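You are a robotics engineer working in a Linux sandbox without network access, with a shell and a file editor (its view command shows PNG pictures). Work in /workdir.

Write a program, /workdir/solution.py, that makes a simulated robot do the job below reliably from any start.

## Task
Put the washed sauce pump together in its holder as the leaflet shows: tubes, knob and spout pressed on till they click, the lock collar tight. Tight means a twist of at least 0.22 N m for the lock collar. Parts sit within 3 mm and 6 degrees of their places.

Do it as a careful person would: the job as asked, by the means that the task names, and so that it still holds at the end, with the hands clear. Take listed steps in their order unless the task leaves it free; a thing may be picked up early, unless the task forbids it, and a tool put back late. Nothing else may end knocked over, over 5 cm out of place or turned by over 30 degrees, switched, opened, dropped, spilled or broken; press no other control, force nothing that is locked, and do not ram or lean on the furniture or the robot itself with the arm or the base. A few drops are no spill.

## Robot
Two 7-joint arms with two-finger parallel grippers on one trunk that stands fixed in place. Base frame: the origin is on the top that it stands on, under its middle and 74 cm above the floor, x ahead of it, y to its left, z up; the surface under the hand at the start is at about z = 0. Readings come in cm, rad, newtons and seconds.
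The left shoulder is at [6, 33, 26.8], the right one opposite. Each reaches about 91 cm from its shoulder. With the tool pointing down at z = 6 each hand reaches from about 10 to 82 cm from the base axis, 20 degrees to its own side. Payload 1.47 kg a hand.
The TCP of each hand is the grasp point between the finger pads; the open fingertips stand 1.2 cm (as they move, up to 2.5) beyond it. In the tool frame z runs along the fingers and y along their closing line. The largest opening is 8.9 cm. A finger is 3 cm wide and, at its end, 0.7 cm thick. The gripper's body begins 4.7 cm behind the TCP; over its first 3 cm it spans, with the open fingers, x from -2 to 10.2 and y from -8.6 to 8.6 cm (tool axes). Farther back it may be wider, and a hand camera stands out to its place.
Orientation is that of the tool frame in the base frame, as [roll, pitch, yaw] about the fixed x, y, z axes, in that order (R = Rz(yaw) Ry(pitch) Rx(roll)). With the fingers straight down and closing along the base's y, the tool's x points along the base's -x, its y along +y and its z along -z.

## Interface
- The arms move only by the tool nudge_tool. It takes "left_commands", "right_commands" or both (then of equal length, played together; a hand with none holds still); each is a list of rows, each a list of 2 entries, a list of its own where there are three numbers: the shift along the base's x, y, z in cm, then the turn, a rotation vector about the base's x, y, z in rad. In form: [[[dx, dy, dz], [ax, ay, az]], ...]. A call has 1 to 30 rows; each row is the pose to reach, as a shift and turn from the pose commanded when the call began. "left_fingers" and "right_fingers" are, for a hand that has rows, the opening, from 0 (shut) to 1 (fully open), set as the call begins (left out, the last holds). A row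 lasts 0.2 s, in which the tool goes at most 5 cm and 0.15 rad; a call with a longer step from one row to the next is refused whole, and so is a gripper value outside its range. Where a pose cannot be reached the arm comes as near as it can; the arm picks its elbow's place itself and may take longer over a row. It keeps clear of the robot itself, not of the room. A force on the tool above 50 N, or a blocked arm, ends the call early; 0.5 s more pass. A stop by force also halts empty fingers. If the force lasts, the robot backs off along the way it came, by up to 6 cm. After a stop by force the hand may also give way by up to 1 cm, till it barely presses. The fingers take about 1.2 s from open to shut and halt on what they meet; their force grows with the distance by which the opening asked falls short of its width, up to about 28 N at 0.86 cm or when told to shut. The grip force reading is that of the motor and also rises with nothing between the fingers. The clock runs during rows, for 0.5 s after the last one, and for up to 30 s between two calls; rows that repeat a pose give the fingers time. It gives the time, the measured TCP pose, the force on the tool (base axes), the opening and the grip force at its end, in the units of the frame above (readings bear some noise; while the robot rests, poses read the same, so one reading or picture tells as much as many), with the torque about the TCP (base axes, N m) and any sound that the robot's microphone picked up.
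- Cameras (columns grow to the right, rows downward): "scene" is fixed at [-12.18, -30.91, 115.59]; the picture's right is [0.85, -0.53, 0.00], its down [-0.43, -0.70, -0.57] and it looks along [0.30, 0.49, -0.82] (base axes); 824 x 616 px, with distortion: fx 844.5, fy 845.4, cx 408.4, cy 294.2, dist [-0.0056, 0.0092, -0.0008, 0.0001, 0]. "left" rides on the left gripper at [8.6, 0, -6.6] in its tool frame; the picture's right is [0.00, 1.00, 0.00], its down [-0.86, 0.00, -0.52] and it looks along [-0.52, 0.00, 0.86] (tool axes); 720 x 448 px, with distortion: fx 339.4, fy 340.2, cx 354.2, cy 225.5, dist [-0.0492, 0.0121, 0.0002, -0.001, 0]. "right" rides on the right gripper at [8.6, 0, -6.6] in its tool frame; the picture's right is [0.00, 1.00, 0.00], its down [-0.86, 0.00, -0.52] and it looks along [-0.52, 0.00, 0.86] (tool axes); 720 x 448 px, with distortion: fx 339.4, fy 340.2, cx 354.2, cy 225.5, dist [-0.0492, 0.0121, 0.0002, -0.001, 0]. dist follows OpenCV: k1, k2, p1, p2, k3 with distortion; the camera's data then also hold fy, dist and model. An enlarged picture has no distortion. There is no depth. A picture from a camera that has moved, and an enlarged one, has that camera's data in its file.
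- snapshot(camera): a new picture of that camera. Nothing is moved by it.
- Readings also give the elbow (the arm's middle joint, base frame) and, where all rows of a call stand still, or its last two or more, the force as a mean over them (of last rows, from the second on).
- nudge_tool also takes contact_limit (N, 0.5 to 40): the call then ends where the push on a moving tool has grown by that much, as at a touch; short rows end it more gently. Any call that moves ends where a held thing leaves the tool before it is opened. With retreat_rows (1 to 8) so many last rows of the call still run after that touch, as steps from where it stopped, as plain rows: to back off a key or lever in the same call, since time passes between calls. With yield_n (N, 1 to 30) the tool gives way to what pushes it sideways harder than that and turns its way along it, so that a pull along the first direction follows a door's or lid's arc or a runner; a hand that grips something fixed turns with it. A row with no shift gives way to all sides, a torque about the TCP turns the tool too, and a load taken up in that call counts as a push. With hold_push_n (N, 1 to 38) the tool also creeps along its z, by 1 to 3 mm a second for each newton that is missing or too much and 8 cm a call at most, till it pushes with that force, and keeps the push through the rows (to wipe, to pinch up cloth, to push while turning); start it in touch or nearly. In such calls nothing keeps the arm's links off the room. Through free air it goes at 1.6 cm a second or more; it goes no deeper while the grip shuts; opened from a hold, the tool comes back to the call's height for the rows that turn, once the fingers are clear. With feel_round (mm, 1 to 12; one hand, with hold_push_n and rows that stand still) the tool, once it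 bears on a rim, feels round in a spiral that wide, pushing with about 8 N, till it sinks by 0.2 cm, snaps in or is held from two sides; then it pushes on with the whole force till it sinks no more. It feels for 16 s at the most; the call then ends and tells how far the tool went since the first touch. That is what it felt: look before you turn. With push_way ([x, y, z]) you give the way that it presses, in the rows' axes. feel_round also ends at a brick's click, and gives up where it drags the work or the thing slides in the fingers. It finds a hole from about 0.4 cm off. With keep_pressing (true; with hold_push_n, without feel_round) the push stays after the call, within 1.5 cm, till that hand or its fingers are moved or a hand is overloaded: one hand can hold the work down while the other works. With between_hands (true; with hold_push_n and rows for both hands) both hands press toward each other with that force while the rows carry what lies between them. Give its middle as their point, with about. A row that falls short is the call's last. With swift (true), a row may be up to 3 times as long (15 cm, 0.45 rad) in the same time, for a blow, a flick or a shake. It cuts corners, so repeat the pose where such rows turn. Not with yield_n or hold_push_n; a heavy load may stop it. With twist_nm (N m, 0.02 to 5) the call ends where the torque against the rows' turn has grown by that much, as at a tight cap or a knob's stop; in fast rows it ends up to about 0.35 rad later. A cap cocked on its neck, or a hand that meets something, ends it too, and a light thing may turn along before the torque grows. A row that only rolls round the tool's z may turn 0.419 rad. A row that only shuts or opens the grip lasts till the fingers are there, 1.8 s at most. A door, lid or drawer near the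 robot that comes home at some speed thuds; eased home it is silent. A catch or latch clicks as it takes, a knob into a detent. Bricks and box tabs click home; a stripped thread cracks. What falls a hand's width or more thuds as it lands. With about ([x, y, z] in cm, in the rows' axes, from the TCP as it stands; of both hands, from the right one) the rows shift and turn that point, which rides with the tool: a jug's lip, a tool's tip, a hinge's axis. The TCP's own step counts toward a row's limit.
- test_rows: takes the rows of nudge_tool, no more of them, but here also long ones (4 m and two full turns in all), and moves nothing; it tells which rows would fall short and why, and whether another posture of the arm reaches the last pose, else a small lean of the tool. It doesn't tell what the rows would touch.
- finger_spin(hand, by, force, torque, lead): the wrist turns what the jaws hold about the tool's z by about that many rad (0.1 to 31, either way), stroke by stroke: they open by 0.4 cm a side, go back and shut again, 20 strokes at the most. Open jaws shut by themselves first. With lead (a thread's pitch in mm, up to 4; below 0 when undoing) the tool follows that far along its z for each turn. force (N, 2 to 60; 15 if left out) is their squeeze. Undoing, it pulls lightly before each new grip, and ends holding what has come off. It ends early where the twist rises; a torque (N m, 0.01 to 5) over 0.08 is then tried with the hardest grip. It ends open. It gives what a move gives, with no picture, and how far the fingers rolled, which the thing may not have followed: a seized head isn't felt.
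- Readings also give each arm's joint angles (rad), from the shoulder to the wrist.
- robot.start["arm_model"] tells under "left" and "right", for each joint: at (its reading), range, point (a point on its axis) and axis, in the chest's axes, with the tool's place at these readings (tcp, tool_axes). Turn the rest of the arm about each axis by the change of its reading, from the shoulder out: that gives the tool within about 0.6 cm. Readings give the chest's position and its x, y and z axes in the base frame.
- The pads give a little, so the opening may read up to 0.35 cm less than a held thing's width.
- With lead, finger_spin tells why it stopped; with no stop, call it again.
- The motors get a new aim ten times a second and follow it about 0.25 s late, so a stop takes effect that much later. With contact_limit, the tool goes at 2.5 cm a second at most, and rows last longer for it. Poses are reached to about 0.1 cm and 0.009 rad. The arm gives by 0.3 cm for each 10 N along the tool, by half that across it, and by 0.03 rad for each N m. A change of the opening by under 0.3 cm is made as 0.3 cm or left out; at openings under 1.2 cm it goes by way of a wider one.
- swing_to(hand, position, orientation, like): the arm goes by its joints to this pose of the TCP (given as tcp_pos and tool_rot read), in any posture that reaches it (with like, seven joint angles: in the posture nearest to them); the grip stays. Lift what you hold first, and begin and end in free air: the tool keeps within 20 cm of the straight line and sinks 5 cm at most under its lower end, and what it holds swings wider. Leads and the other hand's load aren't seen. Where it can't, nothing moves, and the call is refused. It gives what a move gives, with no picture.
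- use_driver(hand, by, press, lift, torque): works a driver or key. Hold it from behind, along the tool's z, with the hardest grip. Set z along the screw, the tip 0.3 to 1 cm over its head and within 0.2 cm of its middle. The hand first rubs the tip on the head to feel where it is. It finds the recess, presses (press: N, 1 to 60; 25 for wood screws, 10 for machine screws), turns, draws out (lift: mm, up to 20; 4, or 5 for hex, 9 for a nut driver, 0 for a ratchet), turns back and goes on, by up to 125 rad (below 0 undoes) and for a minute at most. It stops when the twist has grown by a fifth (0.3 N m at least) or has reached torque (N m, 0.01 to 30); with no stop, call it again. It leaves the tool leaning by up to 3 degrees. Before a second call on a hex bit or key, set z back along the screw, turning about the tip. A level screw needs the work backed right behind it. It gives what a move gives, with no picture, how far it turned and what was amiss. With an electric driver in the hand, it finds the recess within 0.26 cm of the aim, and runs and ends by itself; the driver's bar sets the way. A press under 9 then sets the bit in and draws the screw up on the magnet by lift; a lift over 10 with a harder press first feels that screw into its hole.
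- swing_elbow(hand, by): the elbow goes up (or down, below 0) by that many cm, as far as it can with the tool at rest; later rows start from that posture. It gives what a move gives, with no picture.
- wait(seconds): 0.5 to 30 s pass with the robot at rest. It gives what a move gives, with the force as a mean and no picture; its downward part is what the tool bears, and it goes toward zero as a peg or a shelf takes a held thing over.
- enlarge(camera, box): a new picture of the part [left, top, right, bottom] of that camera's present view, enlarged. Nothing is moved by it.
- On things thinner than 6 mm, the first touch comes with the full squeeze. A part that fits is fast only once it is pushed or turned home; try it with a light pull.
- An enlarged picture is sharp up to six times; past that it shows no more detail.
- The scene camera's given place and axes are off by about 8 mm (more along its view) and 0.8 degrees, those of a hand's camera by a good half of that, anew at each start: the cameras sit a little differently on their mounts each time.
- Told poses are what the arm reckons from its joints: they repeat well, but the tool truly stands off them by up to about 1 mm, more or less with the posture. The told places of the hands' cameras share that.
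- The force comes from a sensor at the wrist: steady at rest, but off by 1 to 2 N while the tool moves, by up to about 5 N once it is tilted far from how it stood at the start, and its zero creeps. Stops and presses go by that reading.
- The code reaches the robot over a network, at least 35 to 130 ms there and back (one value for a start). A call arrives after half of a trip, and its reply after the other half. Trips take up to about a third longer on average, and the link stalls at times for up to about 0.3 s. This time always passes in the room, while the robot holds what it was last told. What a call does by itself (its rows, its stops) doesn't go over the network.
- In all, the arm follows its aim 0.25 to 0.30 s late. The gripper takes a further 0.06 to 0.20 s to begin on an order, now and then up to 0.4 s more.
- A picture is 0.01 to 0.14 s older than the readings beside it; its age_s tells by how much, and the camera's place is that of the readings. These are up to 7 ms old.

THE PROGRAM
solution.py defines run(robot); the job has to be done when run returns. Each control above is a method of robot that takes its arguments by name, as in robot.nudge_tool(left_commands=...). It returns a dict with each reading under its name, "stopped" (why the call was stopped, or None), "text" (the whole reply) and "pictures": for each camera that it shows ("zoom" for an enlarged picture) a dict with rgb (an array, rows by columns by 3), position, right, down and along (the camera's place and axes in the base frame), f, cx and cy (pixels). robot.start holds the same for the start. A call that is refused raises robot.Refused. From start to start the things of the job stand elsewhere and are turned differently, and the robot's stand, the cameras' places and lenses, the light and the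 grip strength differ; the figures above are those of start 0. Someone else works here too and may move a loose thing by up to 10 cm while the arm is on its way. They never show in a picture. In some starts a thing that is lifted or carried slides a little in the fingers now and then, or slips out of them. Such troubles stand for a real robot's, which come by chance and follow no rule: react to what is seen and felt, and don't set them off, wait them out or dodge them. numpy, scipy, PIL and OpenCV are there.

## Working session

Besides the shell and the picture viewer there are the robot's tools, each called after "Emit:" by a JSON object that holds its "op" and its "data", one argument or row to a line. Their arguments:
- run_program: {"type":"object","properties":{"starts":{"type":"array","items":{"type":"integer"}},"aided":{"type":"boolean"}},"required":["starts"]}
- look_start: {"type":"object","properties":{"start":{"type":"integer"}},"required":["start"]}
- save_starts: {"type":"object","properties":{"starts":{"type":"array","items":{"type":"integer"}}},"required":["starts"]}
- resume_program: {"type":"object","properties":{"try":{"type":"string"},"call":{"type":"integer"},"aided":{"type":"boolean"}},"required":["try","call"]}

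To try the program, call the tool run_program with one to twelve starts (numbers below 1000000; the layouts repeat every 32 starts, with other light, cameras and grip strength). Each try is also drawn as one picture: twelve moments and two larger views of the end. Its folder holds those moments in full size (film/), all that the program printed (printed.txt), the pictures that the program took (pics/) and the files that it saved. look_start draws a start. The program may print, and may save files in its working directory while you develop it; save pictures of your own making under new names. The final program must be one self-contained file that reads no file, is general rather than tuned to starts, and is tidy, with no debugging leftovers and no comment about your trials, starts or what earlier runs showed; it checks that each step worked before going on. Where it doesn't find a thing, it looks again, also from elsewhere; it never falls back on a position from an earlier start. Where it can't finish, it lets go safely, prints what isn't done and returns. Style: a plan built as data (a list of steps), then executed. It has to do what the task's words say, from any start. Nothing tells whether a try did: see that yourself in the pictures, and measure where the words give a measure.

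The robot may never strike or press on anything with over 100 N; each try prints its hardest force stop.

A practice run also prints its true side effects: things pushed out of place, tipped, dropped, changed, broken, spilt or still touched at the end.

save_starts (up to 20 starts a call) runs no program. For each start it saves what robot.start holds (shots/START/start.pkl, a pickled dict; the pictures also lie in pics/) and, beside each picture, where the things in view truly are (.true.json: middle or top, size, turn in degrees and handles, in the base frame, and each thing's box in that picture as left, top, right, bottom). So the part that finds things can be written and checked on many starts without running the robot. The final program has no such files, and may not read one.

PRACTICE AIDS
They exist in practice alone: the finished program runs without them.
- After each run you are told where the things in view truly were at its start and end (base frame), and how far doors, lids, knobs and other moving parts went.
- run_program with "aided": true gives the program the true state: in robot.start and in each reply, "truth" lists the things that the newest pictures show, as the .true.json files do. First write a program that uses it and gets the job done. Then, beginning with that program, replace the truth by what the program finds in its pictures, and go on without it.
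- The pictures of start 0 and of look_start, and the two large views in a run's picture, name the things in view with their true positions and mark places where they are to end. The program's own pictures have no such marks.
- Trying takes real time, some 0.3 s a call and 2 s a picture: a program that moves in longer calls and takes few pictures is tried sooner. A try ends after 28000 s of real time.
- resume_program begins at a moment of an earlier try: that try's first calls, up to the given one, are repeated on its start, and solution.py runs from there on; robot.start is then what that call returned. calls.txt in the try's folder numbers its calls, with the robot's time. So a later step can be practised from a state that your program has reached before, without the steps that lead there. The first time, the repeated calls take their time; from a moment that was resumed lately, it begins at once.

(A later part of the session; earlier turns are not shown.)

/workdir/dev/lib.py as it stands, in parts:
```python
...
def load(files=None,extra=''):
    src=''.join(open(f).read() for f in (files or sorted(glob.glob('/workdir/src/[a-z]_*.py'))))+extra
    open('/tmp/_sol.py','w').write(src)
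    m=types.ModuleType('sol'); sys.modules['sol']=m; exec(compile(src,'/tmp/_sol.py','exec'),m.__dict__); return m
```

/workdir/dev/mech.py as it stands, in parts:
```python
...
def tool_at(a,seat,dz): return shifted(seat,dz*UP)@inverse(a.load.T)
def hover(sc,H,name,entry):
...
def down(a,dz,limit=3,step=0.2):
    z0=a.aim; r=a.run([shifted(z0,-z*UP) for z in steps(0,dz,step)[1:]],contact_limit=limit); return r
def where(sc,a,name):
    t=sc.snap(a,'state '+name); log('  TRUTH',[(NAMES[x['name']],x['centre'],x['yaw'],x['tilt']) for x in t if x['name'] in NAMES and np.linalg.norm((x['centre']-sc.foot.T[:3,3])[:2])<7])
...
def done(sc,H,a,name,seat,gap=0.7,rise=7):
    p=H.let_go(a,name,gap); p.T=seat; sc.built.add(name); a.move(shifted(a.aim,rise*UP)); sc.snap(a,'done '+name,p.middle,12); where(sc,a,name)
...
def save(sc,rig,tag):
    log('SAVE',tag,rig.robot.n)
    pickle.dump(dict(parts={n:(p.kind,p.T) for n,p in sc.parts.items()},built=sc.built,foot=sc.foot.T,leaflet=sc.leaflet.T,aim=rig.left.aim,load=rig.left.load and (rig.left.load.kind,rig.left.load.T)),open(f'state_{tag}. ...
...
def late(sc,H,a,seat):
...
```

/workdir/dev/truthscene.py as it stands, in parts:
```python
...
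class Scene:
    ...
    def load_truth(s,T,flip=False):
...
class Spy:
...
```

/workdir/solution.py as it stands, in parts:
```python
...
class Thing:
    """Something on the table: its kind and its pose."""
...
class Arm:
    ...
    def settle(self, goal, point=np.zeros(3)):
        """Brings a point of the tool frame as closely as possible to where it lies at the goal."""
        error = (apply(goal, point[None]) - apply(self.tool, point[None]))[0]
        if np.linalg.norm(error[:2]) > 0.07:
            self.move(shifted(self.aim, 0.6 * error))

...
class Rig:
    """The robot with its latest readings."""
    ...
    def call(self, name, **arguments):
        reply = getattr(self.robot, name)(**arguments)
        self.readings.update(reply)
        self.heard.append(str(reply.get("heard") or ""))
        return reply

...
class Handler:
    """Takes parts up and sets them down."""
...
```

```bash
cd /workdir; for s in 32 64 96; do echo == $s; tail -n 13 runs/013_start$s/log.txt | sed 's/ q \[[^]]*\]//' | cut -c1-250; done; grep -n "snap'" runs/013_start64/log.txt | cut -c1-200; tail -5 runs/013_start96/calls.txt | cut -c1-200
```

```text
== 32
== handy ball 2
== handy barrel
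69 t91.8 nudge l 1 {'left_fingers': 0.63} p [20.94, 10.52, 9.15] r [3.14, -0.52, -2.879] F [0.0, 0.0, -0.4] M [-0.01, 0.03, -0.03] w 5.56 0.0  
71 t94.1 nudge l 8  p [22.02, 8.89, 29.94] r [-3.138, -0.002, -2.878] F [-0.3, 0.0, -0.2] M [0.01, -0.06, -0.02] w 5.56 0.0  
72 t97.4 swing l 0  p [19.71, 58.6, 29.98] r [-3.14, 0.0, -1.234] F [0.0, 0.0, -0.2] M [0.0, -0.01, -0.02] w 5.56 0.1  
74 t100.1 nudge l 9  p [19.64, 58.39, 9.78] r [2.85, 0.454, -1.294] F [-0.3, 0.0, 0.3] M [-0.01, -0.04, -0.03] w 5.56 0.1  
75 enlarge {'camera': 'left', 'box': [58, 3, 618, 353]}
  look barrel [18.  58.8  2.1] ([18.0, 58.8, 2.1], 114.0, 87)
76 t102.4 nudge l 2 {'contact_limit': 4} p [18.13, 59.68, 6.29] r [2.852, 0.452, -1.293] F [-0.1, 0.1, -0.1] M [-0.01, 0.03, -0.01] w 5.56 0.1  
77 t104.4 nudge l 7 {'contact_limit': 4} p [18.1, 59.74, 3.83] r [2.852, 0.454, -1.293] F [-0.3, 0.1, 0.2] M [-0.03, -0.02, -0.03] w 5.56 0.0  
78 t105.9 nudge l 1 {'left_fingers': 0.0} p [18.12, 59.71, 3.84] r [2.852, 0.454, -1.293] F [-0.1, -0.1, 0.7] M [0.01, -0.01, -0.03] w 3.48 27.3  
79 t106.7 nudge l 1  p [18.13, 59.69, 6.3] r [2.852, 0.452, -1.293] F [0.0, 0.3, -1.4] M [-0.01, 0.04, -0.01] w 3.48 28.2  
81 t107.9 nudge l 10  p [18.12, 59.71, 7.36] r [2.859, 0.438, -1.291] F [-0.1, 0.3, 0.0] M [-0.04, 0.01, -0.01] w 0.0 22.7 stopped in row 2 (left hand): the held thing left the tool; the commanded pose is now the  
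== 64
  TRUTH [('ball', [30.0, 33.5, 3.3], 35.0, 1), ('ball', [30.0, 28.5, 3.3], 9.0, 19), ('spring', [30.0, 33.6, 6.4], -111.0, 0), ('plunger', [30.0, 33.6, 13.6], 71.0, 0), ('barrel', [30.0, 33.5, 7.6], -45.0, 0), ('tube', [30.0, 28.5, 8.6], -180.0, 0), 
== take cover
247 t317.6 nudge l 1 {'left_fingers': 0.85} p [29.93, 33.58, 25.26] r [-3.14, -0.005, -1.569] F [-0.2, 0.0, -0.4] M [0.01, -0.03, -0.01] w 7.6 0.0  
249 t319.1 nudge l 4  p [34.92, 33.72, 29.95] r [-3.14, 0.002, -1.57] F [-0.5, 0.0, -0.3] M [0.0, -0.07, -0.01] w 7.6 0.0  
250 t321.1 swing l 0  p [27.93, 1.6, 29.96] r [3.138, 0.002, -1.618] F [0.0, 0.2, -0.4] M [-0.03, -0.01, -0.01] w 7.6 0.1  
252 t323.8 nudge l 10  p [27.95, 1.63, 8.85] r [3.14, 0.0, -1.625] F [-0.4, -0.1, -0.1] M [0.02, -0.08, -0.01] w 7.6 0.0  
253 enlarge {'camera': 'left', 'box': [82, 80, 623, 418]}
  look cover [28.1  3.6  0.4] ([28.1, 3.6, 0.4], -93.0, 0)
254 t326.1 nudge l 2 {'contact_limit': 4} p [27.96, 1.6, 4.79] r [-3.142, 0.0, -1.625] F [-0.1, 0.4, 0.0] M [-0.04, -0.03, -0.01] w 7.6 0.1  
255 t328.5 nudge l 7 {'contact_limit': 4} p [27.95, 1.58, 2.46] r [3.14, 0.0, -1.625] F [-0.2, -0.1, 0.3] M [0.05, 0.0, 0.0] w 7.6 0.3 stopped in row 7 (left hand): the force on the tool changed by as much as was asked; the c 
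256 t330.3 nudge l 1 {'left_fingers': 0.0} p [28.28, 1.28, 3.22] r [-3.138, -0.005, -1.627] F [1.4, 0.5, 14.8] M [0.13, 0.04, -0.04] w 0.0 22.3  
257 t332.8 nudge l 1 {'left_fingers': 0.85} p [28.27, 1.28, 3.22] r [-3.14, -0.002, -1.628] F [-0.1, 0.0, -0.2] M [0.02, -0.03, -0.01] w 7.65 0.2  
258 t333.8 nudge l 2  p [27.97, 1.63, 8.47] r [-3.138, -0.005, -1.629] F [-0.1, 0.6, -0.3] M [-0.1, -0.02, 0.0] w 7.65 0.0  
== 96
== handy collar
== handy ring 1
89 t119.3 nudge l 1 {'left_fingers': 0.52} p [7.89, 58.17, 8.66] r [3.14, -1.051, 0.264] F [-0.5, 0.2, -0.9] M [0.01, -0.15, -0.04] w 4.64 0.0  
91 t122.5 nudge l 12  p [8.24, 61.97, 30.05] r [3.141, 0.003, 0.264] F [-0.1, 0.1, -0.6] M [-0.03, -0.01, -0.01] w 4.64 0.2  
92 t126.4 swing l 0  p [10.43, 4.33, 29.97] r [3.14, 0.0, -1.045] F [0.3, 0.2, 0.0] M [-0.03, 0.05, -0.01] w 4.64 0.0  
94 t129.1 nudge l 10  p [9.51, 10.56, 9.36] r [3.14, 0.002, -1.044] F [-0.3, 0.1, 0.2] M [-0.02, -0.03, 0.0] w 4.64 0.0  
95 enlarge {'camera': 'left', 'box': [235, 152, 473, 300]}
  look ring 1 [ 9.1 11.2  0.6] ([9.1, 11.2, 0.6], 72.0, 0)
96 t131.3 nudge l 2 {'contact_limit': 4} p [9.51, 10.5, 5.45] r [3.14, 0.0, -1.044] F [0.1, 0.1, 0.3] M [-0.01, 0.02, -0.01] w 4.64 0.1  
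97 t133.3 nudge l 7 {'contact_limit': 4} p [9.51, 10.48, 2.92] r [3.14, 0.0, -1.044] F [0.3, -0.1, 0.2] M [0.01, 0.04, -0.01] w 4.64 0.0  
98 t134.9 nudge l 1 {'left_fingers': 0.0} p [9.51, 10.51, 2.89] r [3.14, 0.0, -1.044] F [0.2, 0.1, 0.0] M [-0.01, 0.03, -0.01] w 0.0 21.2  
99 t136.6 nudge l 1 {'left_fingers': 0.52} p [9.51, 10.51, 2.89] r [3.14, 0.0, -1.044] F [0.1, 0.1, 0.1] M [-0.02, 0.03, -0.01] w 4.56 0.0  
100 t137.6 nudge l 2  p [9.48, 10.53, 8.93] r [3.138, -0.002, -1.044] F [0.3, 0.1, 0.0] M [-0.02, 0.04, -0.01] w 4.56 0.1  
187:179 t231.1 nudge l 3  p [29.95, 33.46, 12.98] r [-3.129, 0.0, -1.567] F [-0.7, -2.3, 24.0] M [0.0, 0.22, -0.01] w 3.48 27.9 q [-0.01 -0.74 -0.01  2.96 -0.01  0.92 -1.58]  {'heard': 'snap'}
213:203 t259.5 nudge l 3  p [30.01, 28.4, 13.09] r [-3.138, -0.003, -1.571] F [-7.0, 2.0, 19.6] M [0.0, 0.16, 0.04] w 1.6 28.0 q [ 0.08 -0.71  0.12  2.93  0.1   0.92 -1.46]  {'heard': 'snap'}
96 131.3 s nudge_tool
97 133.3 s nudge_tool
98 134.9 s nudge_tool
99 136.6 s nudge_tool
100 137.6 s nudge_tool
```

```bash
cd /workdir; cat > dev/res1.py <<'EOF'
def restore(robot,things,built):
    st=pickle.load(open('/workdir/shots/0/start.pkl','rb'))
    robot.start={**st,**robot.start}
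    rig=Rig(Spy(robot)); sc=Scene(rig); H=Handler(sc)
    rig.call('wait',seconds=0.5); rig.left.aim=rig.left.tool; rig.right.aim=rig.right.tool
    sc.load_truth([dict(name='valve foot',centre=[30,31.5]),dict(name='sauce pump leaflet',centre=[61.4,31.5],yaw=-90)]+[dict(name=n,centre=c,yaw=y,tilt=0) for n,c,y in things])
    for n in built: sc.parts[n]=Thing(n.split()[0],sc.seat(n)); sc.built.add(n)
    return rig,sc,H
def run(robot):
    rig,sc,H=restore(robot,[('pump cover',[24,8.3,.4],-97),('portion ring',[16,2.5,.6],0),('portion ring',[22.5,17.2,.6],0),('red knob',[28.8,15.5,1.5],0),('swivel spout',[45.6,3.6,1.6],8),('lock collar',[43.2,18.9,.9],0)],['ball 1','ball 2','barrel','tube','spring','plunger'])
    a,seat=hover(sc,H,'cover',8.1); down(a,4.1,step=0.4); a.settle(tool_at(a,seat,4.4),a.load.T[:3,3]); down(a,4.7); done(sc,H,a,'cover',seat,rise=10)
    a,seat=hover(sc,H,'collar',7.3); down(a,5,step=0.4); down(a,3.2); where(sc,a,'collar')
    save(sc,rig,'collar')
    late(sc,H,a,seat)
EOF
cat src/[a-z]_*.py dev/truthscene.py dev/mech.py dev/res1.py > solution.py
```

```text
(no output)
```

Emit:
{"op": "resume_program", "data": {
  "try": "013_start64",
  "call": 258,
  "aided": true
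}}

```text
start 64: the program ran to its end; ended at 653 s after 216 calls; force stops 0; side effects: none; picture: runs/014_start64/film.png
truly, at the start (base frame, cm): valve ball middle [22.4, 33.7, 0.7], turned 94.0 degrees; valve ball middle [42.6, 39.8, 0.7], turned 24.0 degrees; return spring middle [45.6, 34.1, 2.3], turned 35.0 degrees; plunger middle [33.8, 58.1, 5.8], turned 161.0 degrees; pump cover middle [28.1, 3.6, 0.4], turned -93.0 degrees; portion ring middle [9.1, 11.2, 0.6], turned 72.0 degrees; portion ring middle [22.5, 17.2, 0.6], turned -104.0 degrees; pump barrel middle [18.1, 58.8, 2.1], turned 114.0 degrees; outlet tube middle [44.5, 47.5, 6.8], turned -90.0 degrees; lock collar middle [43.2, 18.9, 0.9], turned -96.0 degrees; red knob middle [28.8, 15.5, 1.5], turned -171.0 degrees; swivel spout middle [45.6, 3.6, 1.6], turned 8.0 degrees; grey wash jet middle [45.0, -11.5, 1.8], turned -90.0 degrees; brass rinse nozzle middle [40.0, -11.5, 1.8], turned -90.0 degrees; grey wash jet middle [35.0, -11.5, 1.8], turned -90.0 degrees; sauce pump leaflet middle [61.4, 31.5, 13.3], turned -90.0 degrees
truly, at the end (base frame, cm): plunger middle [30.1, 33.6, 13.6], turned 43.0 degrees; pump cover middle [30.0, 31.6, 11.0], turned -89.0 degrees; portion ring middle [30.1, 33.6, 13.7], turned -42.0 degrees; portion ring middle [30.1, 33.6, 14.9], turned 151.0 degrees; pump barrel middle [30.0, 33.6, 7.6], turned 3.0 degrees; outlet tube middle [30.1, 28.5, 8.6], turned -179.0 degrees; lock collar middle [30.0, 33.6, 12.2], turned -177.0 degrees; red knob middle [30.1, 33.6, 18.9], turned 102.0 degrees; swivel spout middle [30.0, 25.8, 14.8], turned -91.0 degrees; valve foot middle [30.0, 31.5, 2.3], turned -89.0 degrees; sauce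 pump leaflet middle [61.4, 31.5, 13.3], turned -90.0 degrees
```

```bash
cd /workdir; cat runs/014_start64/log.txt | sed 's/ q \[[^]]*\]//; s/nudge l//; s/stopped in row/SIR/; s/the force on the tool changed by as much as was asked/contact/; s/(left hand)//' | grep -v "enlarge\|snapshot" | sed -n '12,400p' | cut -c1-235
```

```text
14 t356.5  3  p [35.5, 11.5, 9.67] r [3.14, 0.0, 1.054] F [-0.1, -0.1, -0.3] M [0.02, -0.03, -0.01] w 5.4 0.1  
  look knob [35.5  11.5   1.45] ([35.5, 11.5, 1.5], -171.0, 0)
== take cover
16 t358.1  1 {'left_fingers': 0.85} p [35.48, 11.49, 9.71] r [3.14, 0.0, 1.056] F [-0.1, 0.4, -0.2] M [-0.05, -0.02, -0.01] w 7.6 0.0  
18 t364.0  26  p [23.71, 6.28, 8.84] r [3.14, 0.011, -1.7] F [-0.3, 0.0, -0.2] M [0.0, -0.06, -0.01] w 7.6 0.0  
  look cover [24.   8.3  0.4] ([24.0, 8.3, 0.4], -97.0, 0)
20 t366.3  2 {'contact_limit': 4} p [23.71, 6.32, 4.88] r [3.141, 0.01, -1.698] F [-0.2, 0.2, -0.1] M [-0.02, -0.04, 0.0] w 7.6 0.1  
21 t368.6  7 {'contact_limit': 4} p [23.71, 6.33, 2.34] r [3.138, 0.003, -1.698] F [-0.3, 0.3, 0.2] M [-0.04, -0.06, 0.0] w 7.6 0.0  
22 t370.5  1 {'left_fingers': 0.0} p [23.71, 6.34, 2.35] r [3.138, 0.003, -1.698] F [-0.3, 0.2, -0.2] M [-0.02, -0.04, 0.0] w 5.6 26.9  
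23 t371.3  1  p [23.73, 6.34, 4.91] r [3.138, 0.002, -1.698] F [-0.2, 0.2, -0.3] M [-0.03, -0.05, 0.0] w 5.6 27.1  
26 t374.7  13  p [29.97, 29.54, 24.41] r [-3.14, 0.009, -1.578] F [-0.1, 0.1, -0.5] M [-0.02, -0.03, 0.0] w 5.6 27.6  
  held at [29.99 31.53 22.47] [([30.0, 31.6, 22.5], -91.0, 1)]
28 t375.6  1  p [29.95, 29.51, 21.35] r [-3.14, 0.009, -1.578] F [-0.6, 0.4, -0.5] M [-0.07, -0.1, -0.01] w 5.6 26.8  
29 t378.4  11 {'contact_limit': 3} p [29.99, 29.51, 17.27] r [-3.14, 0.009, -1.576] F [0.2, 0.2, -0.3] M [-0.02, 0.01, -0.01] w 5.6 27.7  
30 t383.8  24 {'contact_limit': 3} p [30.02, 29.48, 12.88] r [-3.14, 0.009, -1.576] F [-0.5, 0.4, 0.4] M [-0.05, -0.06, 0.0] w 5.6 27.1 SIR 24 : contact; the  
31 t385.0  1 {'left_fingers': 0.79} p [30.02, 29.48, 12.88] r [-3.14, 0.009, -1.576] F [-0.2, 0.1, -0.4] M [0.0, -0.04, 0.0] w 7.05 0.0  
32 t386.2  3  p [30.0, 29.54, 22.82] r [-3.138, 0.009, -1.578] F [-0.1, 0.1, -0.4] M [-0.02, -0.03, -0.01] w 7.05 0.0  
  TRUTH [('ball', [30.0, 33.5, 3.3], 35.0, 1), ('ball', [30.0, 28.5, 3.3], 9.0, 20), ('spring', [30.0, 33.6, 6.4], -111.0, 0), ('plunger', [30.0, 33.6, 13.6], 71.0, 0), ('cover', [30.1, 31.5, 10.9], -91.0, 0), ('barrel', [30.0, 33.5, 7
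== take collar
35 t388.1  1 {'left_fingers': 0.75} p [30.02, 29.54, 22.83] r [-3.14, 0.009, -1.578] F [-0.4, 0.2, -0.2] M [-0.02, -0.06, -0.01] w 6.72 0.0  
37 t393.2  22  p [43.15, 18.91, 9.28] r [3.14, 0.0, 0.784] F [0.0, 0.3, -0.3] M [-0.04, -0.02, 0.0] w 6.72 0.0  
  look collar [43.2  18.9   0.85] ([43.2, 18.9, 0.9], -96.0, 0)
39 t395.5  2 {'contact_limit': 4} p [43.17, 18.9, 5.28] r [3.14, 0.0, 0.784] F [-0.1, 0.0, -0.1] M [0.01, -0.03, -0.01] w 6.72 0.0  
40 t397.4  7 {'contact_limit': 4} p [43.19, 18.89, 2.84] r [3.14, -0.002, 0.784] F [-0.2, 0.2, 0.1] M [-0.03, -0.04, -0.01] w 6.72 0.2  
41 t399.6  1 {'left_fingers': 0.0} p [43.18, 18.89, 2.83] r [3.14, 0.0, 0.784] F [0.0, 0.4, 0.3] M [-0.04, -0.01, -0.01] w 4.65 27.6  
42 t400.4  1  p [43.18, 18.97, 5.28] r [3.14, 0.0, 0.786] F [0.3, 0.2, -0.5] M [-0.02, 0.03, 0.01] w 4.65 27.6  
45 t405.4  21  p [29.96, 33.55, 24.94] r [3.14, -0.002, -1.564] F [-0.3, 0.3, -0.6] M [-0.05, -0.06, 0.0] w 4.53 25.6  
  held at [29.96 33.52 22.96] [([30.0, 33.6, 22.6], 135.0, 1)]
47 t406.3  1  p [29.99, 33.6, 21.83] r [-3.141, -0.002, -1.571] F [-0.4, 0.3, -0.4] M [-0.03, -0.07, -0.01] w 4.53 25.5  
48 t407.1  1  p [29.98, 33.44, 21.78] r [3.14, -0.002, -1.573] F [-0.1, 0.0, -0.7] M [0.0, -0.03, -0.01] w 4.53 25.4  
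49 t410.3  13 {'contact_limit': 3} p [30.0, 33.5, 16.8] r [3.14, -0.002, -1.571] F [-0.2, 0.1, -0.8] M [-0.01, -0.04, 0.0] w 4.53 25.6  
50 t413.0  16 {'contact_limit': 3} p [29.96, 33.49, 15.11] r [3.138, -0.002, -1.571] F [0.3, 0.3, 0.2] M [-0.07, 0.04, -0.01] w 4.53 24.9 SIR 11 : contact; the  
  TRUTH [('ball', [30.0, 33.5, 3.3], 35.0, 2), ('ball', [30.0, 28.5, 3.3], 9.0, 19), ('spring', [29.9, 33.6, 6.4], -111.0, 0), ('plunger', [30.0, 33.6, 13.6], 72.0, 0), ('cover', [30.1, 31.5, 10.9], -91.0, 0), ('barrel', [30.0, 33.5, 7
SAVE collar 51
52 t415.0  7 {'hold_push_n': 3} p [30.01, 33.45, 15.12] r [3.136, 0.0, -0.676] F [-1.0, 0.5, 3.2] M [-0.04, 0.0, -0.31] w 4.53 25.4  
53 t418.2  13 {'hold_push_n': 4, 'twist_nm': 0.3} p [29.99, 33.46, 15.06] r [3.138, -0.002, -2.457] F [-0.9, 0.7, 3.0] M [-0.02, 0.01, 0.03] w 4.53 25.5  
  TRUTH [('ball', [30.0, 33.5, 3.3], 35.0, 1), ('ball', [30.0, 28.5, 3.3], 10.0, 23), ('spring', [29.9, 33.6, 6.4], -110.0, 0), ('plunger', [30.0, 33.6, 13.6], 72.0, 0), ('cover', [30.0, 31.5, 10.9], -88.0, 0), ('barrel', [30.0, 33.5, 
55 t419.5  1 {'left_fingers': 0.62} p [30.01, 33.49, 14.85] r [3.138, -0.002, -2.47] F [-0.1, 0.3, 0.0] M [-0.03, -0.03, 0.0] w 5.47 0.0  
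56 t422.7  13  p [29.99, 33.51, 14.94] r [3.137, 0.0, -0.667] F [0.1, 0.4, 0.0] M [-0.05, -0.01, 0.0] w 5.47 0.1  
57 t424.4  1 {'left_fingers': 0.0} p [29.99, 33.5, 14.95] r [3.136, 0.0, -0.669] F [-0.1, 0.2, 0.0] M [-0.03, -0.02, 0.0] w 4.67 27.0  
58 t427.6  13 {'hold_push_n': 4, 'twist_nm': 0.3} p [30.01, 33.5, 14.88] r [3.14, -0.002, -2.47] F [-1.2, 0.7, 2.6] M [-0.06, -0.05, 0.03] w 4.67 27.0  
  TRUTH [('ball', [30.0, 33.5, 3.3], 35.0, 1), ('ball', [30.0, 28.5, 3.3], 9.0, 23), ('spring', [30.0, 33.6, 6.4], -110.0, 0), ('plunger', [30.0, 33.6, 13.6], 72.0, 0), ('cover', [30.0, 31.5, 10.9], -88.0, 0), ('barrel', [30.0, 33.5, 7
60 t428.9  1 {'left_fingers': 0.62} p [30.04, 33.5, 14.76] r [3.14, -0.002, -2.47] F [0.0, 0.1, -0.1] M [-0.02, -0.02, 0.0] w 5.53 0.0  
61 t432.1  13  p [30.02, 33.48, 14.73] r [3.138, 0.002, -0.665] F [0.0, 0.0, 0.0] M [0.01, -0.02, -0.01] w 5.53 0.0  
62 t434.0  1 {'left_fingers': 0.0} p [30.02, 33.49, 14.74] r [3.138, 0.0, -0.667] F [-0.4, 0.1, 0.1] M [-0.01, -0.06, 0.0] w 4.6 27.3  
63 t437.2  13 {'hold_push_n': 4, 'twist_nm': 0.3} p [30.02, 33.51, 14.65] r [3.142, -0.002, -2.468] F [-1.7, 0.8, 2.6] M [-0.15, -0.1, 0.03] w 4.6 27.3  
  TRUTH [('ball', [30.0, 33.5, 3.3], 35.0, 1), ('ball', [30.0, 28.5, 3.3], 9.0, 23), ('spring', [30.0, 33.6, 6.4], -110.0, 0), ('plunger', [30.0, 33.6, 13.6], 72.0, 0), ('cover', [30.0, 31.5, 10.9], -88.0, 0), ('barrel', [30.0, 33.5, 7
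65 t438.5  1 {'left_fingers': 0.62} p [30.03, 33.5, 14.57] r [-3.141, 0.001, -2.473] F [-0.1, 0.1, 0.0] M [-0.02, -0.04, 0.0] w 5.53 0.0  
66 t441.7  13  p [29.98, 33.49, 14.53] r [3.14, 0.002, -0.667] F [-0.2, 0.3, -0.1] M [-0.04, -0.04, -0.01] w 5.53 0.0  
67 t443.6  1 {'left_fingers': 0.0} p [30.0, 33.5, 14.54] r [3.14, 0.002, -0.669] F [-0.2, 0.2, -0.1] M [-0.01, -0.04, 0.0] w 4.67 27.2  
68 t446.8  13 {'hold_push_n': 4, 'twist_nm': 0.3} p [30.06, 33.52, 14.46] r [-3.142, -0.002, -2.47] F [-3.0, 0.1, 5.2] M [-0.03, 0.05, 0.03] w 4.67 27.5  
  TRUTH [('ball', [30.0, 33.5, 3.3], 35.0, 1), ('ball', [30.0, 28.5, 3.3], 9.0, 23), ('spring', [30.0, 33.6, 6.4], -110.0, 0), ('plunger', [30.0, 33.6, 13.6], 72.0, 0), ('cover', [30.0, 31.5, 10.9], -88.0, 0), ('barrel', [30.0, 33.5, 7
70 t448.3  1 {'left_fingers': 0.62} p [30.06, 33.52, 14.45] r [-3.142, -0.002, -2.47] F [0.2, 0.4, -0.3] M [-0.06, 0.01, 0.0] w 5.53 0.0  
71 t451.5  13  p [30.01, 33.46, 14.34] r [3.138, 0.0, -0.667] F [-0.1, 0.4, -0.2] M [-0.05, -0.02, 0.0] w 5.53 0.1  
72 t453.2  1 {'left_fingers': 0.0} p [29.99, 33.48, 14.35] r [3.14, -0.003, -0.667] F [0.2, 0.2, 0.0] M [-0.02, -0.01, 0.01] w 4.65 27.4  
73 t456.4  13 {'hold_push_n': 4, 'twist_nm': 0.3} p [30.04, 33.5, 14.29] r [-3.141, -0.004, -2.466] F [-1.4, -0.6, 2.8] M [-0.18, -0.14, 0.04] w 4.65 27.6  
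  TRUTH [('ball', [30.0, 33.5, 3.3], 35.0, 1), ('ball', [30.0, 28.5, 3.3], 9.0, 23), ('spring', [30.0, 33.6, 6.4], -111.0, 0), ('plunger', [30.0, 33.6, 13.6], 72.0, 0), ('cover', [30.1, 31.5, 10.9], -88.0, 0), ('barrel', [30.0, 33.5, 7
75 t457.7  1 {'left_fingers': 0.62} p [29.96, 33.56, 14.17] r [-3.141, -0.004, -2.466] F [0.1, 0.0, 0.0] M [0.01, 0.01, 0.01] w 5.47 0.1  
76 t460.9  13  p [29.99, 33.51, 14.13] r [3.135, 0.002, -0.668] F [0.1, 0.3, 0.1] M [-0.03, 0.01, 0.0] w 5.47 0.0  
77 t462.6  1 {'left_fingers': 0.0} p [30.0, 33.52, 14.15] r [3.137, 0.0, -0.669] F [-0.1, 0.2, 0.2] M [-0.02, -0.03, 0.0] w 4.65 27.7  
78 t465.8  13 {'hold_push_n': 4, 'twist_nm': 0.3} p [30.04, 33.52, 14.08] r [3.136, 0.0, -2.47] F [-1.3, -0.7, 2.9] M [-0.04, -0.02, 0.04] w 4.65 27.0  
  TRUTH [('ball', [30.0, 33.5, 3.3], 35.0, 1), ('ball', [30.0, 28.5, 3.3], 9.0, 23), ('spring', [30.0, 33.6, 6.4], -111.0, 0), ('plunger', [30.0, 33.6, 13.6], 72.0, 0), ('cover', [30.0, 31.5, 10.9], -88.0, 0), ('barrel', [30.0, 33.5, 7
80 t467.1  1 {'left_fingers': 0.62} p [30.02, 33.51, 13.94] r [3.136, 0.0, -2.471] F [-0.1, 0.0, -0.3] M [0.0, -0.03, -0.01] w 5.47 0.1  
81 t470.2  13  p [30.0, 33.49, 13.94] r [3.137, 0.003, -0.669] F [0.2, 0.1, 0.2] M [-0.02, 0.02, 0.0] w 5.47 0.2  
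82 t472.0  1 {'left_fingers': 0.0} p [30.01, 33.49, 13.95] r [3.137, 0.003, -0.669] F [0.0, 0.1, 0.1] M [0.0, -0.01, 0.0] w 4.67 27.1  
83 t476.4  13 {'hold_push_n': 4, 'twist_nm': 0.3} p [30.04, 33.52, 13.92] r [3.141, 0.004, -2.468] F [-0.8, -0.4, 5.1] M [-0.11, -0.02, 0.08] w 4.67 26.5  
  TRUTH [('ball', [30.0, 33.5, 3.3], 35.0, 1), ('ball', [30.0, 28.5, 3.3], 9.0, 23), ('spring', [30.2, 33.6, 6.4], -127.0, 0), ('plunger', [30.1, 33.6, 13.6], -12.0, 0), ('cover', [30.1, 31.5, 10.9], -89.0, 0), ('barrel', [30.0, 33.6, 
85 t478.1  1 {'left_fingers': 0.62} p [30.03, 33.53, 13.93] r [-3.14, 0.004, -2.469] F [-0.1, 0.3, 0.6] M [-0.03, -0.03, 0.0] w 5.53 0.0  
86 t481.2  13  p [30.08, 33.45, 13.95] r [3.141, -0.004, -0.669] F [0.1, -0.3, 3.7] M [0.01, -0.02, 0.0] w 5.53 0.0  
87 t483.2  1 {'left_fingers': 0.0} p [30.09, 33.5, 13.96] r [3.14, -0.002, -0.667] F [0.9, 0.2, 3.7] M [0.04, -0.02, 0.03] w 4.6 27.7  
88 t486.5  13 {'hold_push_n': 4, 'twist_nm': 0.3} p [30.05, 33.51, 13.94] r [-3.142, 0.002, -2.47] F [0.0, -0.7, 2.8] M [-0.02, -0.19, 0.09] w 4.55 26.3  
  TRUTH [('ball', [30.0, 33.5, 3.3], 35.0, 1), ('ball', [30.0, 28.5, 3.3], 9.0, 23), ('spring', [30.2, 33.7, 6.4], -127.0, 1), ('plunger', [30.2, 33.6, 13.6], -12.0, 1), ('cover', [30.1, 31.5, 10.9], -90.0, 1), ('barrel', [30.0, 33.6, 
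90 t487.7  1 {'left_fingers': 0.62} p [29.98, 33.49, 13.93] r [-3.141, 0.003, -2.473] F [-0.2, 0.1, 3.7] M [0.02, 0.0, 0.0] w 5.53 0.0  
91 t490.9  13  p [29.98, 33.49, 13.93] r [3.14, 0.002, -0.67] F [0.4, -0.8, 3.3] M [0.03, -0.01, 0.0] w 5.53 0.0  
92 t492.7  1 {'left_fingers': 0.0} p [30.01, 33.5, 13.94] r [3.142, 0.002, -0.669] F [-0.7, -0.3, 3.8] M [-0.02, -0.04, 0.02] w 4.67 27.1  
93 t495.9  13 {'hold_push_n': 4, 'twist_nm': 0.3} p [30.07, 33.51, 13.92] r [-3.141, 0.002, -2.47] F [0.3, -1.6, 5.2] M [-0.2, -0.17, 0.12] w 4.67 27.3  
  TRUTH [('ball', [30.0, 33.5, 3.3], 35.0, 1), ('ball', [30.0, 28.5, 3.3], 9.0, 23), ('spring', [30.2, 33.6, 6.4], -97.0, 1), ('plunger', [30.1, 33.5, 13.6], 1.0, 1), ('cover', [30.0, 31.5, 11.0], -90.0, 1), ('barrel', [30.0, 33.5, 7.6
95 t497.9  1 {'left_fingers': 0.62} p [30.06, 33.51, 13.94] r [-3.14, 0.002, -2.472] F [0.1, 0.1, 0.5] M [0.0, 0.0, -0.01] w 5.53 0.0  
96 t501.2  13  p [30.03, 33.5, 13.94] r [3.14, -0.003, -0.667] F [0.0, 0.3, 4.0] M [-0.04, -0.03, -0.01] w 5.53 0.1  
97 t503.1  1 {'left_fingers': 0.0} p [30.07, 33.53, 13.94] r [-3.142, -0.002, -0.667] F [1.0, 1.2, 3.4] M [0.04, -0.11, -0.03] w 4.55 27.0  
98 t507.1  13 {'hold_push_n': 4, 'twist_nm': 0.3} p [30.05, 33.48, 13.92] r [-3.14, 0.0, -2.466] F [0.6, -1.1, 4.5] M [-0.21, -0.12, 0.09] w 4.55 27.2  
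  TRUTH [('ball', [30.0, 33.6, 3.3], 34.0, 2), ('ball', [30.0, 28.6, 3.3], 9.0, 23), ('spring', [30.3, 33.5, 6.4], -124.0, 0), ('plunger', [30.1, 33.5, 13.6], -1.0, 0), ('cover', [30.0, 31.5, 11.0], -91.0, 1), ('barrel', [30.0, 33.5, 7
100 t508.8  1 {'left_fingers': 0.62} p [30.04, 33.48, 13.93] r [-3.138, 0.0, -2.466] F [0.0, 0.3, 0.6] M [-0.04, -0.02, 0.0] w 5.47 0.0  
101 t512.0  13  p [30.06, 33.48, 13.94] r [-3.14, 0.0, -0.669] F [0.3, -0.1, 3.4] M [0.0, -0.01, -0.01] w 5.47 0.1  
102 t513.9  1 {'left_fingers': 0.0} p [30.05, 33.53, 13.95] r [-3.14, -0.004, -0.668] F [0.9, 0.0, 3.5] M [0.0, -0.02, 0.04] w 4.67 27.1  
103 t516.3  13 {'hold_push_n': 4, 'twist_nm': 0.3} p [30.03, 33.51, 13.94] r [-3.141, -0.002, -1.74] F [-0.9, -1.3, 1.2] M [-0.07, -0.03, -0.13] w 4.6 24.5 SIR 10 : the torque grew by the amount asked; the commanded pose is  
  TRUTH [('ball', [30.0, 33.5, 3.3], 35.0, 2), ('ball', [30.0, 28.5, 3.3], 9.0, 25), ('spring', [30.2, 33.7, 6.4], -122.0, 0), ('plunger', [30.0, 33.6, 13.6], 40.0, 0), ('cover', [30.1, 31.6, 11.0], -89.0, 0), ('barrel', [30.0, 33.6, 7
106 t517.7  1 {'left_fingers': 0.62} p [30.1, 33.61, 13.95] r [-3.142, -0.001, -1.731] F [0.1, 0.0, -0.1] M [0.0, -0.01, 0.0] w 5.53 0.1  
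107 t518.9  3  p [30.03, 33.57, 23.91] r [-3.14, -0.001, -1.731] F [-0.3, 0.1, -0.3] M [-0.02, -0.05, -0.01] w 5.53 0.2  
  TRUTH [('ball', [30.0, 33.5, 3.3], 35.0, 2), ('ball', [30.0, 28.5, 3.3], 9.0, 25), ('spring', [30.2, 33.7, 6.4], -122.0, 0), ('plunger', [30.1, 33.6, 13.6], 40.0, 0), ('cover', [30.1, 31.6, 11.0], -89.0, 1), ('barrel', [30.0, 33.6, 7
SAVE rings 109
== take ring 1
110 t520.4  1 {'left_fingers': 0.52} p [30.04, 33.57, 23.91] r [-3.142, -0.001, -1.731] F [-0.2, 0.1, 0.0] M [-0.01, -0.04, 0.0] w 4.65 0.0  
112 t522.1  5  p [35.0, 33.68, 29.95] r [-3.142, -0.001, -1.731] F [-0.2, 0.2, -0.3] M [-0.04, -0.05, 0.0] w 4.65 0.0  
113 t526.3 swing l 0  p [15.96, 2.51, 30.0] r [-3.14, 0.002, 0.258] F [0.2, 0.1, -0.1] M [0.0, 0.01, 0.0] w 4.65 0.1  
115 t528.8  9  p [16.04, 2.45, 9.22] r [-3.14, 0.0, 0.26] F [0.1, 0.1, -0.3] M [-0.05, 0.0, 0.01] w 4.65 0.1  
  look ring 1 [16.   2.5  0.6] ([16.0, 2.5, 0.6], 73.0, 0)
117 t531.0  2 {'contact_limit': 4} p [15.97, 2.49, 5.26] r [-3.138, 0.0, 0.26] F [0.0, 0.2, -0.2] M [-0.02, -0.02, 0.0] w 4.65 0.1  
118 t533.0  7 {'contact_limit': 4} p [15.97, 2.51, 2.74] r [-3.138, -0.002, 0.26] F [-0.1, 0.1, 0.1] M [-0.02, -0.04, 0.0] w 4.65 0.3  
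119 t534.4  1 {'left_fingers': 0.0} p [15.97, 2.52, 2.74] r [-3.14, -0.002, 0.26] F [-0.2, 0.2, 0.1] M [-0.03, -0.04, 0.0] w 2.6 27.7  
120 t535.2  1  p [15.97, 2.48, 5.24] r [-3.14, 0.0, 0.26] F [-0.5, 0.1, 0.0] M [-0.04, -0.08, 0.01] w 2.6 27.8  
123 t538.0  10  p [16.0, 2.54, 30.28] r [-3.14, 0.002, 0.258] F [0.2, 0.2, -0.3] M [-0.03, 0.0, 0.0] w 2.6 27.5  
124 t542.3 swing l 0  p [34.93, 33.62, 30.25] r [-3.136, 0.0, -1.569] F [0.0, 0.1, 0.0] M [-0.03, -0.03, 0.0] w 2.6 28.1  
126 t544.0  5  p [30.03, 33.47, 24.83] r [-3.136, 0.0, -1.569] F [-0.3, 0.1, 0.2] M [-0.01, -0.05, 0.0] w 2.6 27.8  
  held at [30.04 33.45 22.69] [([30.0, 33.5, 22.7], -32.0, 0), ([22.5, 17.2, 0.6], -104.0, 0)]
128 t545.0  1  p [30.0, 33.54, 21.7] r [-3.14, 0.0, -1.567] F [-0.6, 0.2, -0.1] M [-0.04, -0.1, 0.01] w 2.6 27.8  
129 t549.9  21 {'contact_limit': 3} p [30.03, 33.53, 15.85] r [3.141, 0.0, -1.567] F [-0.2, 0.3, 0.2] M [-0.04, 0.01, 0.0] w 2.52 27.4 SIR 21 : contact; the  
130 t551.1  1 {'left_fingers': 0.4} p [30.02, 33.54, 15.84] r [3.141, 0.0, -1.567] F [-0.1, -0.1, -0.2] M [0.01, -0.02, 0.01] w 3.55 0.1  
131 t552.3  3  p [29.98, 33.5, 24.84] r [-3.14, 0.0, -1.569] F [0.1, 0.4, 0.1] M [-0.07, -0.01, 0.0] w 3.55 0.1  
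  TRUTH [('ball', [30.0, 33.5, 3.3], 35.0, 2), ('ball', [30.0, 28.5, 3.3], 9.0, 25), ('spring', [30.2, 33.7, 6.4], -122.0, 0), ('plunger', [30.1, 33.6, 13.6], 40.0, 0), ('cover', [30.1, 31.6, 11.0], -89.0, 0), ('ring', [30.0, 33.6, 13.
== take ring 2
134 t553.8  1 {'left_fingers': 0.52} p [30.01, 33.51, 24.83] r [-3.142, 0.0, -1.569] F [-0.2, 0.3, 0.2] M [-0.05, -0.05, 0.01] w 4.65 0.1  
136 t555.5  5  p [34.99, 33.58, 29.99] r [-3.142, 0.0, -1.569] F [0.0, 0.2, -0.1] M [-0.04, -0.02, 0.0] w 4.65 0.0  
137 t559.2 swing l 0  p [26.89, 12.95, 30.03] r [-3.14, 0.0, 0.257] F [0.1, 0.1, -0.2] M [0.0, -0.01, 0.01] w 4.65 0.0  
139 t561.8  10  p [22.49, 17.18, 9.21] r [-3.14, 0.0, 0.267] F [-0.1, 0.0, 0.0] M [0.0, -0.03, 0.01] w 4.65 0.1  
  look ring 2 [22.5 17.2  0.6] ([22.5, 17.2, 0.6], -104.0, 0)
141 t564.1  2 {'contact_limit': 4} p [22.44, 17.23, 5.24] r [-3.14, -0.002, 0.267] F [-0.3, 0.2, -0.1] M [-0.03, -0.06, 0.01] w 4.65 0.0  
142 t566.1  7 {'contact_limit': 4} p [22.45, 17.27, 2.72] r [-3.14, -0.002, 0.26] F [0.1, 0.3, 0.1] M [-0.05, 0.0, 0.01] w 4.65 0.0  
143 t567.5  1 {'left_fingers': 0.0} p [22.57, 17.2, 2.72] r [-3.14, -0.002, 0.26] F [-0.4, 0.4, -0.1] M [-0.06, -0.08, 0.01] w 2.6 27.6  
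144 t568.3  1  p [22.5, 17.2, 5.26] r [-3.14, -0.002, 0.258] F [-0.2, 0.1, 0.0] M [-0.01, -0.05, 0.01] w 2.6 27.8  
147 t571.1  10  p [26.97, 12.99, 30.27] r [-3.14, 0.0, 0.256] F [0.2, 0.1, -0.5] M [-0.01, 0.01, 0.01] w 2.6 28.5  
148 t574.8 swing l 0  p [34.99, 33.53, 30.18] r [-3.138, 0.002, -1.567] F [0.0, 0.0, -0.2] M [-0.01, -0.02, 0.01] w 2.6 27.5  
150 t576.4  5  p [30.03, 33.44, 24.79] r [-3.138, 0.0, -1.567] F [0.1, 0.1, -0.2] M [-0.02, -0.01, 0.01] w 2.6 28.4  
  held at [30.04 33.51 22.67] [([30.0, 33.6, 13.7], -42.0, 0), ([30.0, 33.5, 22.7], 151.0, 1)]
152 t577.3  1  p [29.99, 33.39, 21.73] r [-3.138, 0.002, -1.567] F [-0.1, 0.1, -0.3] M [-0.02, -0.03, 0.01] w 2.6 27.6  
153 t581.5  17 {'contact_limit': 3} p [30.01, 33.42, 17.01] r [-3.138, 0.002, -1.567] F [0.0, 0.4, 0.6] M [-0.04, 0.01, 0.01] w 2.6 27.9 SIR 17 : contact; the  
154 t582.9  1 {'left_fingers': 0.4} p [30.01, 33.42, 17.01] r [-3.138, 0.002, -1.567] F [0.4, 0.4, -0.3] M [-0.06, 0.04, 0.02] w 3.6 0.1  
155 t584.1  3  p [29.9, 33.43, 26.05] r [-3.14, -0.002, -1.569] F [-0.3, 0.5, -0.1] M [-0.07, -0.06, 0.0] w 3.6 0.1  
  TRUTH [('ball', [30.0, 33.5, 3.3], 35.0, 2), ('ball', [30.0, 28.5, 3.3], 9.0, 25), ('spring', [30.2, 33.7, 6.4], -122.0, 0), ('plunger', [30.1, 33.6, 13.6], 40.0, 0), ('cover', [30.1, 31.6, 11.0], -89.0, 0), ('ring', [30.0, 33.6, 13.
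SAVE knob 157
== take knob
158 t585.8  1 {'left_fingers': 0.65} p [29.92, 33.44, 26.03] r [3.142, -0.002, -1.567] F [0.2, 0.2, -0.3] M [-0.02, 0.0, 0.0] w 5.8 0.1  
160 t587.3  4  p [34.97, 33.56, 30.02] r [3.14, -0.002, -1.567] F [0.1, -0.2, -0.1] M [0.03, 0.0, 0.01] w 5.8 0.1  
161 t590.6 swing l 0  p [35.47, 11.49, 30.02] r [-3.138, -0.002, 0.0] F [0.3, 0.3, 0.2] M [-0.04, 0.02, -0.01] w 5.8 0.1  
163 t593.0  9  p [35.48, 11.51, 10.0] r [-3.136, 0.0, 0.002] F [-0.1, 0.4, 0.1] M [-0.07, -0.03, 0.01] w 5.8 0.0  
  look knob [35.5  11.5   1.45] ([35.5, 11.5, 1.5], -171.0, 0)
165 t595.4  2 {'contact_limit': 4} p [35.45, 11.51, 6.01] r [-3.138, -0.002, 0.002] F [-0.2, 0.1, 0.0] M [-0.02, -0.05, 0.01] w 5.8 0.1  
166 t597.4  7 {'contact_limit': 4} p [35.44, 11.49, 3.45] r [-3.136, -0.002, 0.002] F [-0.1, 0.2, -0.2] M [-0.03, -0.03, 0.01] w 5.8 0.0  
167 t599.3  1 {'left_fingers': 0.0} p [35.45, 11.49, 3.47] r [3.14, 0.002, 0.003] F [0.0, 0.1, 0.5] M [-0.02, 0.0, 0.02] w 3.73 26.3  
168 t600.1  1  p [35.45, 11.51, 5.97] r [3.14, 0.002, 0.002] F [0.6, 0.1, -0.3] M [-0.01, 0.07, 0.01] w 3.73 26.7  
171 t603.9  15  p [29.98, 33.51, 25.59] r [3.138, 0.002, -1.571] F [0.0, 0.2, -0.2] M [-0.04, -0.03, 0.01] w 3.73 26.9  
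  held at [29.97 33.46 23.57] [([30.0, 33.5, 23.5], 99.0, 0)]
173 t604.8  1  p [30.01, 33.54, 22.45] r [3.138, 0.002, -1.569] F [-0.1, 0.0, -0.3] M [0.0, -0.03, 0.01] w 3.73 27.1  
174 t607.0  8 {'contact_limit': 3} p [30.02, 33.51, 21.05] r [3.138, 0.002, -1.569] F [-0.2, 0.4, 0.2] M [-0.04, -0.06, 0.01] w 3.73 27.4  
175 t608.2  3  p [30.06, 33.54, 21.03] r [-3.142, 0.002, -1.567] F [-0.3, 0.6, 6.2] M [0.0, 0.0, 0.02] w 3.73 26.6  
176 t609.4  3  p [30.11, 33.56, 21.02] r [-3.14, 0.002, -1.567] F [-1.2, 0.8, 11.7] M [-0.01, 0.06, 0.01] w 3.73 26.9  
177 t610.6  3  p [30.19, 33.59, 21.0] r [-3.14, 0.0, -1.567] F [-3.0, 0.6, 17.9] M [0.03, 0.17, 0.01] w 3.73 27.3  
178 t611.8  3  p [30.19, 33.59, 20.98] r [-3.137, 0.0, -1.565] F [-3.4, 1.0, 23.0] M [-0.02, 0.18, 0.01] w 3.73 27.2  
179 t613.0  3  p [30.17, 33.63, 20.87] r [-3.134, -0.002, -1.565] F [-4.0, 0.5, 27.3] M [-0.02, 0.19, 0.01] w 3.73 27.7  {'heard': 'snap'}
  TRUTH [('ball', [30.0, 33.5, 3.3], 35.0, 2), ('ball', [30.0, 28.5, 3.3], 9.0, 25), ('spring', [30.2, 33.7, 6.3], -122.0, 0), ('plunger', [30.2, 33.6, 13.6], 40.0, 1), ('cover', [30.1, 31.6, 11.0], -89.0, 1), ('ring', [30.1, 33.6, 13.
181 t613.9  1  p [30.11, 33.61, 22.3] r [-3.141, -0.002, -1.567] F [-1.7, 0.3, -1.7] M [-0.04, 0.12, 0.01] w 3.73 26.9  
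182 t614.8  1 {'left_fingers': 0.58} p [30.16, 33.65, 22.42] r [-3.135, -0.007, -1.567] F [0.0, 0.1, -0.2] M [-0.03, -0.02, 0.0] w 5.2 0.0  
183 t616.0  2  p [30.18, 33.65, 29.43] r [-3.135, -0.003, -1.567] F [-0.2, 0.2, -0.2] M [-0.03, -0.05, 0.0] w 5.2 0.0  
  TRUTH [('ball', [30.0, 33.5, 3.3], 35.0, 2), ('ball', [30.0, 28.5, 3.3], 9.0, 25), ('spring', [30.2, 33.7, 6.4], -122.0, 0), ('plunger', [30.1, 33.6, 13.6], 43.0, 0), ('cover', [30.0, 31.6, 11.0], -89.0, 0), ('ring', [30.1, 33.6, 13.
== take spout
186 t617.5  1 {'left_fingers': 0.54} p [30.18, 33.66, 29.39] r [-3.137, -0.003, -1.565] F [-0.2, 0.0, -0.2] M [0.01, -0.04, 0.01] w 4.8 0.0  
188 t621.8  17  p [42.78, 3.2, 9.85] r [-3.136, 0.002, 0.136] F [0.1, 0.3, 0.0] M [-0.05, 0.0, 0.01] w 4.8 0.2  
  look spout [45.6   3.6   1.55] ([45.6, 3.6, 1.6], 8.0, 0)
190 t624.0  2 {'contact_limit': 4} p [42.76, 3.26, 5.81] r [-3.136, 0.002, 0.138] F [0.0, 0.2, 0.2] M [-0.02, -0.02, 0.01] w 4.8 0.1  
191 t626.0  7 {'contact_limit': 4} p [42.81, 3.26, 3.39] r [-3.136, 0.0, 0.138] F [0.2, 0.2, -0.4] M [-0.02, 0.0, 0.01] w 4.8 0.1  
192 t627.4  1 {'left_fingers': 0.0} p [42.8, 3.26, 3.39] r [-3.136, 0.0, 0.138] F [0.1, 0.4, 0.1] M [-0.03, 0.0, 0.01] w 2.8 27.9  
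193 t628.2  1  p [42.75, 3.27, 5.85] r [-3.135, 0.002, 0.136] F [0.0, 0.3, -0.4] M [-0.04, -0.03, 0.0] w 2.8 28.0  
196 t632.4  17  p [29.96, 28.56, 21.44] r [3.14, 0.0, -1.571] F [-0.2, 0.1, -0.3] M [-0.02, -0.06, 0.01] w 2.8 27.8  
197 t633.2  1  p [30.03, 28.48, 21.58] r [3.14, 0.0, -1.571] F [-0.3, 0.3, -0.5] M [-0.05, -0.08, 0.0] w 2.8 27.5  
  held at [30.03 25.66 19.74] [([30.1, 25.7, 19.7], -91.0, 1)]
199 t634.1  1  p [29.93, 28.48, 18.38] r [3.14, 0.0, -1.571] F [-0.3, 0.3, -0.1] M [-0.05, -0.06, 0.0] w 2.8 28.1  
200 t635.0  1  p [30.08, 28.52, 18.38] r [3.14, 0.0, -1.571] F [-0.1, 0.0, -0.6] M [0.0, -0.03, 0.01] w 2.8 28.2  
201 t637.5  11 {'contact_limit': 3} p [30.06, 28.55, 16.79] r [-3.142, 0.0, -1.571] F [-0.5, 0.3, 0.2] M [0.01, -0.09, 0.01] w 2.8 28.1 SIR 10 : contact; the  
202 t638.7  3  p [30.09, 28.56, 16.76] r [-3.14, -0.002, -1.571] F [-2.1, 1.5, 3.9] M [-0.09, -0.15, 0.0] w 2.8 27.9  
203 t639.9  3  p [30.07, 28.55, 16.74] r [-3.138, 0.0, -1.571] F [-2.3, 2.2, 8.0] M [-0.02, -0.06, 0.01] w 2.8 28.7  
204 t641.1  3  p [30.1, 28.57, 16.74] r [-3.14, -0.002, -1.571] F [-3.7, -0.2, 10.5] M [0.01, 0.0, 0.01] w 2.8 27.6  
205 t642.3  3  p [30.08, 28.57, 16.74] r [-3.138, -0.002, -1.571] F [-3.1, 0.6, 13.8] M [-0.01, 0.07, 0.01] w 2.8 28.3  
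206 t643.5  3  p [30.08, 28.58, 16.73] r [-3.138, -0.002, -1.569] F [-5.0, 1.2, 18.3] M [0.0, 0.13, 0.01] w 2.8 28.5  
207 t644.7  3  p [30.06, 28.57, 16.72] r [-3.136, -0.002, -1.569] F [-3.5, 2.4, 21.3] M [0.0, 0.19, 0.0] w 2.8 28.0  
208 t645.9  3  p [30.07, 28.56, 16.65] r [-3.133, -0.005, -1.569] F [-2.9, 0.9, 23.6] M [-0.04, 0.15, 0.01] w 2.8 27.6  
209 t647.1  3  p [30.05, 28.59, 16.48] r [-3.129, -0.007, -1.569] F [-1.4, -0.5, 23.2] M [-0.06, 0.06, 0.01] w 2.8 27.2  
210 t648.3  3  p [30.05, 28.61, 16.29] r [-3.129, -0.007, -1.569] F [-1.5, -1.1, 23.6] M [-0.05, 0.07, 0.01] w 2.8 27.7  
211 t649.5  3  p [30.0, 28.59, 16.03] r [-3.131, -0.003, -1.567] F [-2.8, 2.2, 23.5] M [-0.02, 0.09, 0.02] w 2.8 27.9  {'heard': 'snap'}
212 t650.2  1  p [29.99, 28.6, 16.04] r [-3.131, -0.005, -1.567] F [0.0, 0.8, 0.3] M [-0.04, -0.01, 0.01] w 2.8 27.8  
213 t651.4  1 {'left_fingers': 0.47} p [29.99, 28.6, 16.03] r [-3.131, -0.005, -1.567] F [0.0, -0.3, 0.0] M [0.05, -0.02, 0.01] w 4.2 0.1  
214 t652.8  4  p [30.0, 28.54, 28.06] r [-3.131, -0.005, -1.569] F [0.2, 0.1, 0.3] M [-0.02, 0.01, 0.0] w 4.2 0.0  
  TRUTH [('ball', [30.0, 33.5, 3.3], 35.0, 2), ('ball', [30.0, 28.5, 3.3], 9.0, 25), ('spring', [30.2, 33.6, 6.4], -122.0, 0), ('plunger', [30.1, 33.6, 13.6], 43.0, 0), ('cover', [30.0, 31.6, 11.0], -89.0, 0), ('ring', [30.1, 33.6, 13.
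```

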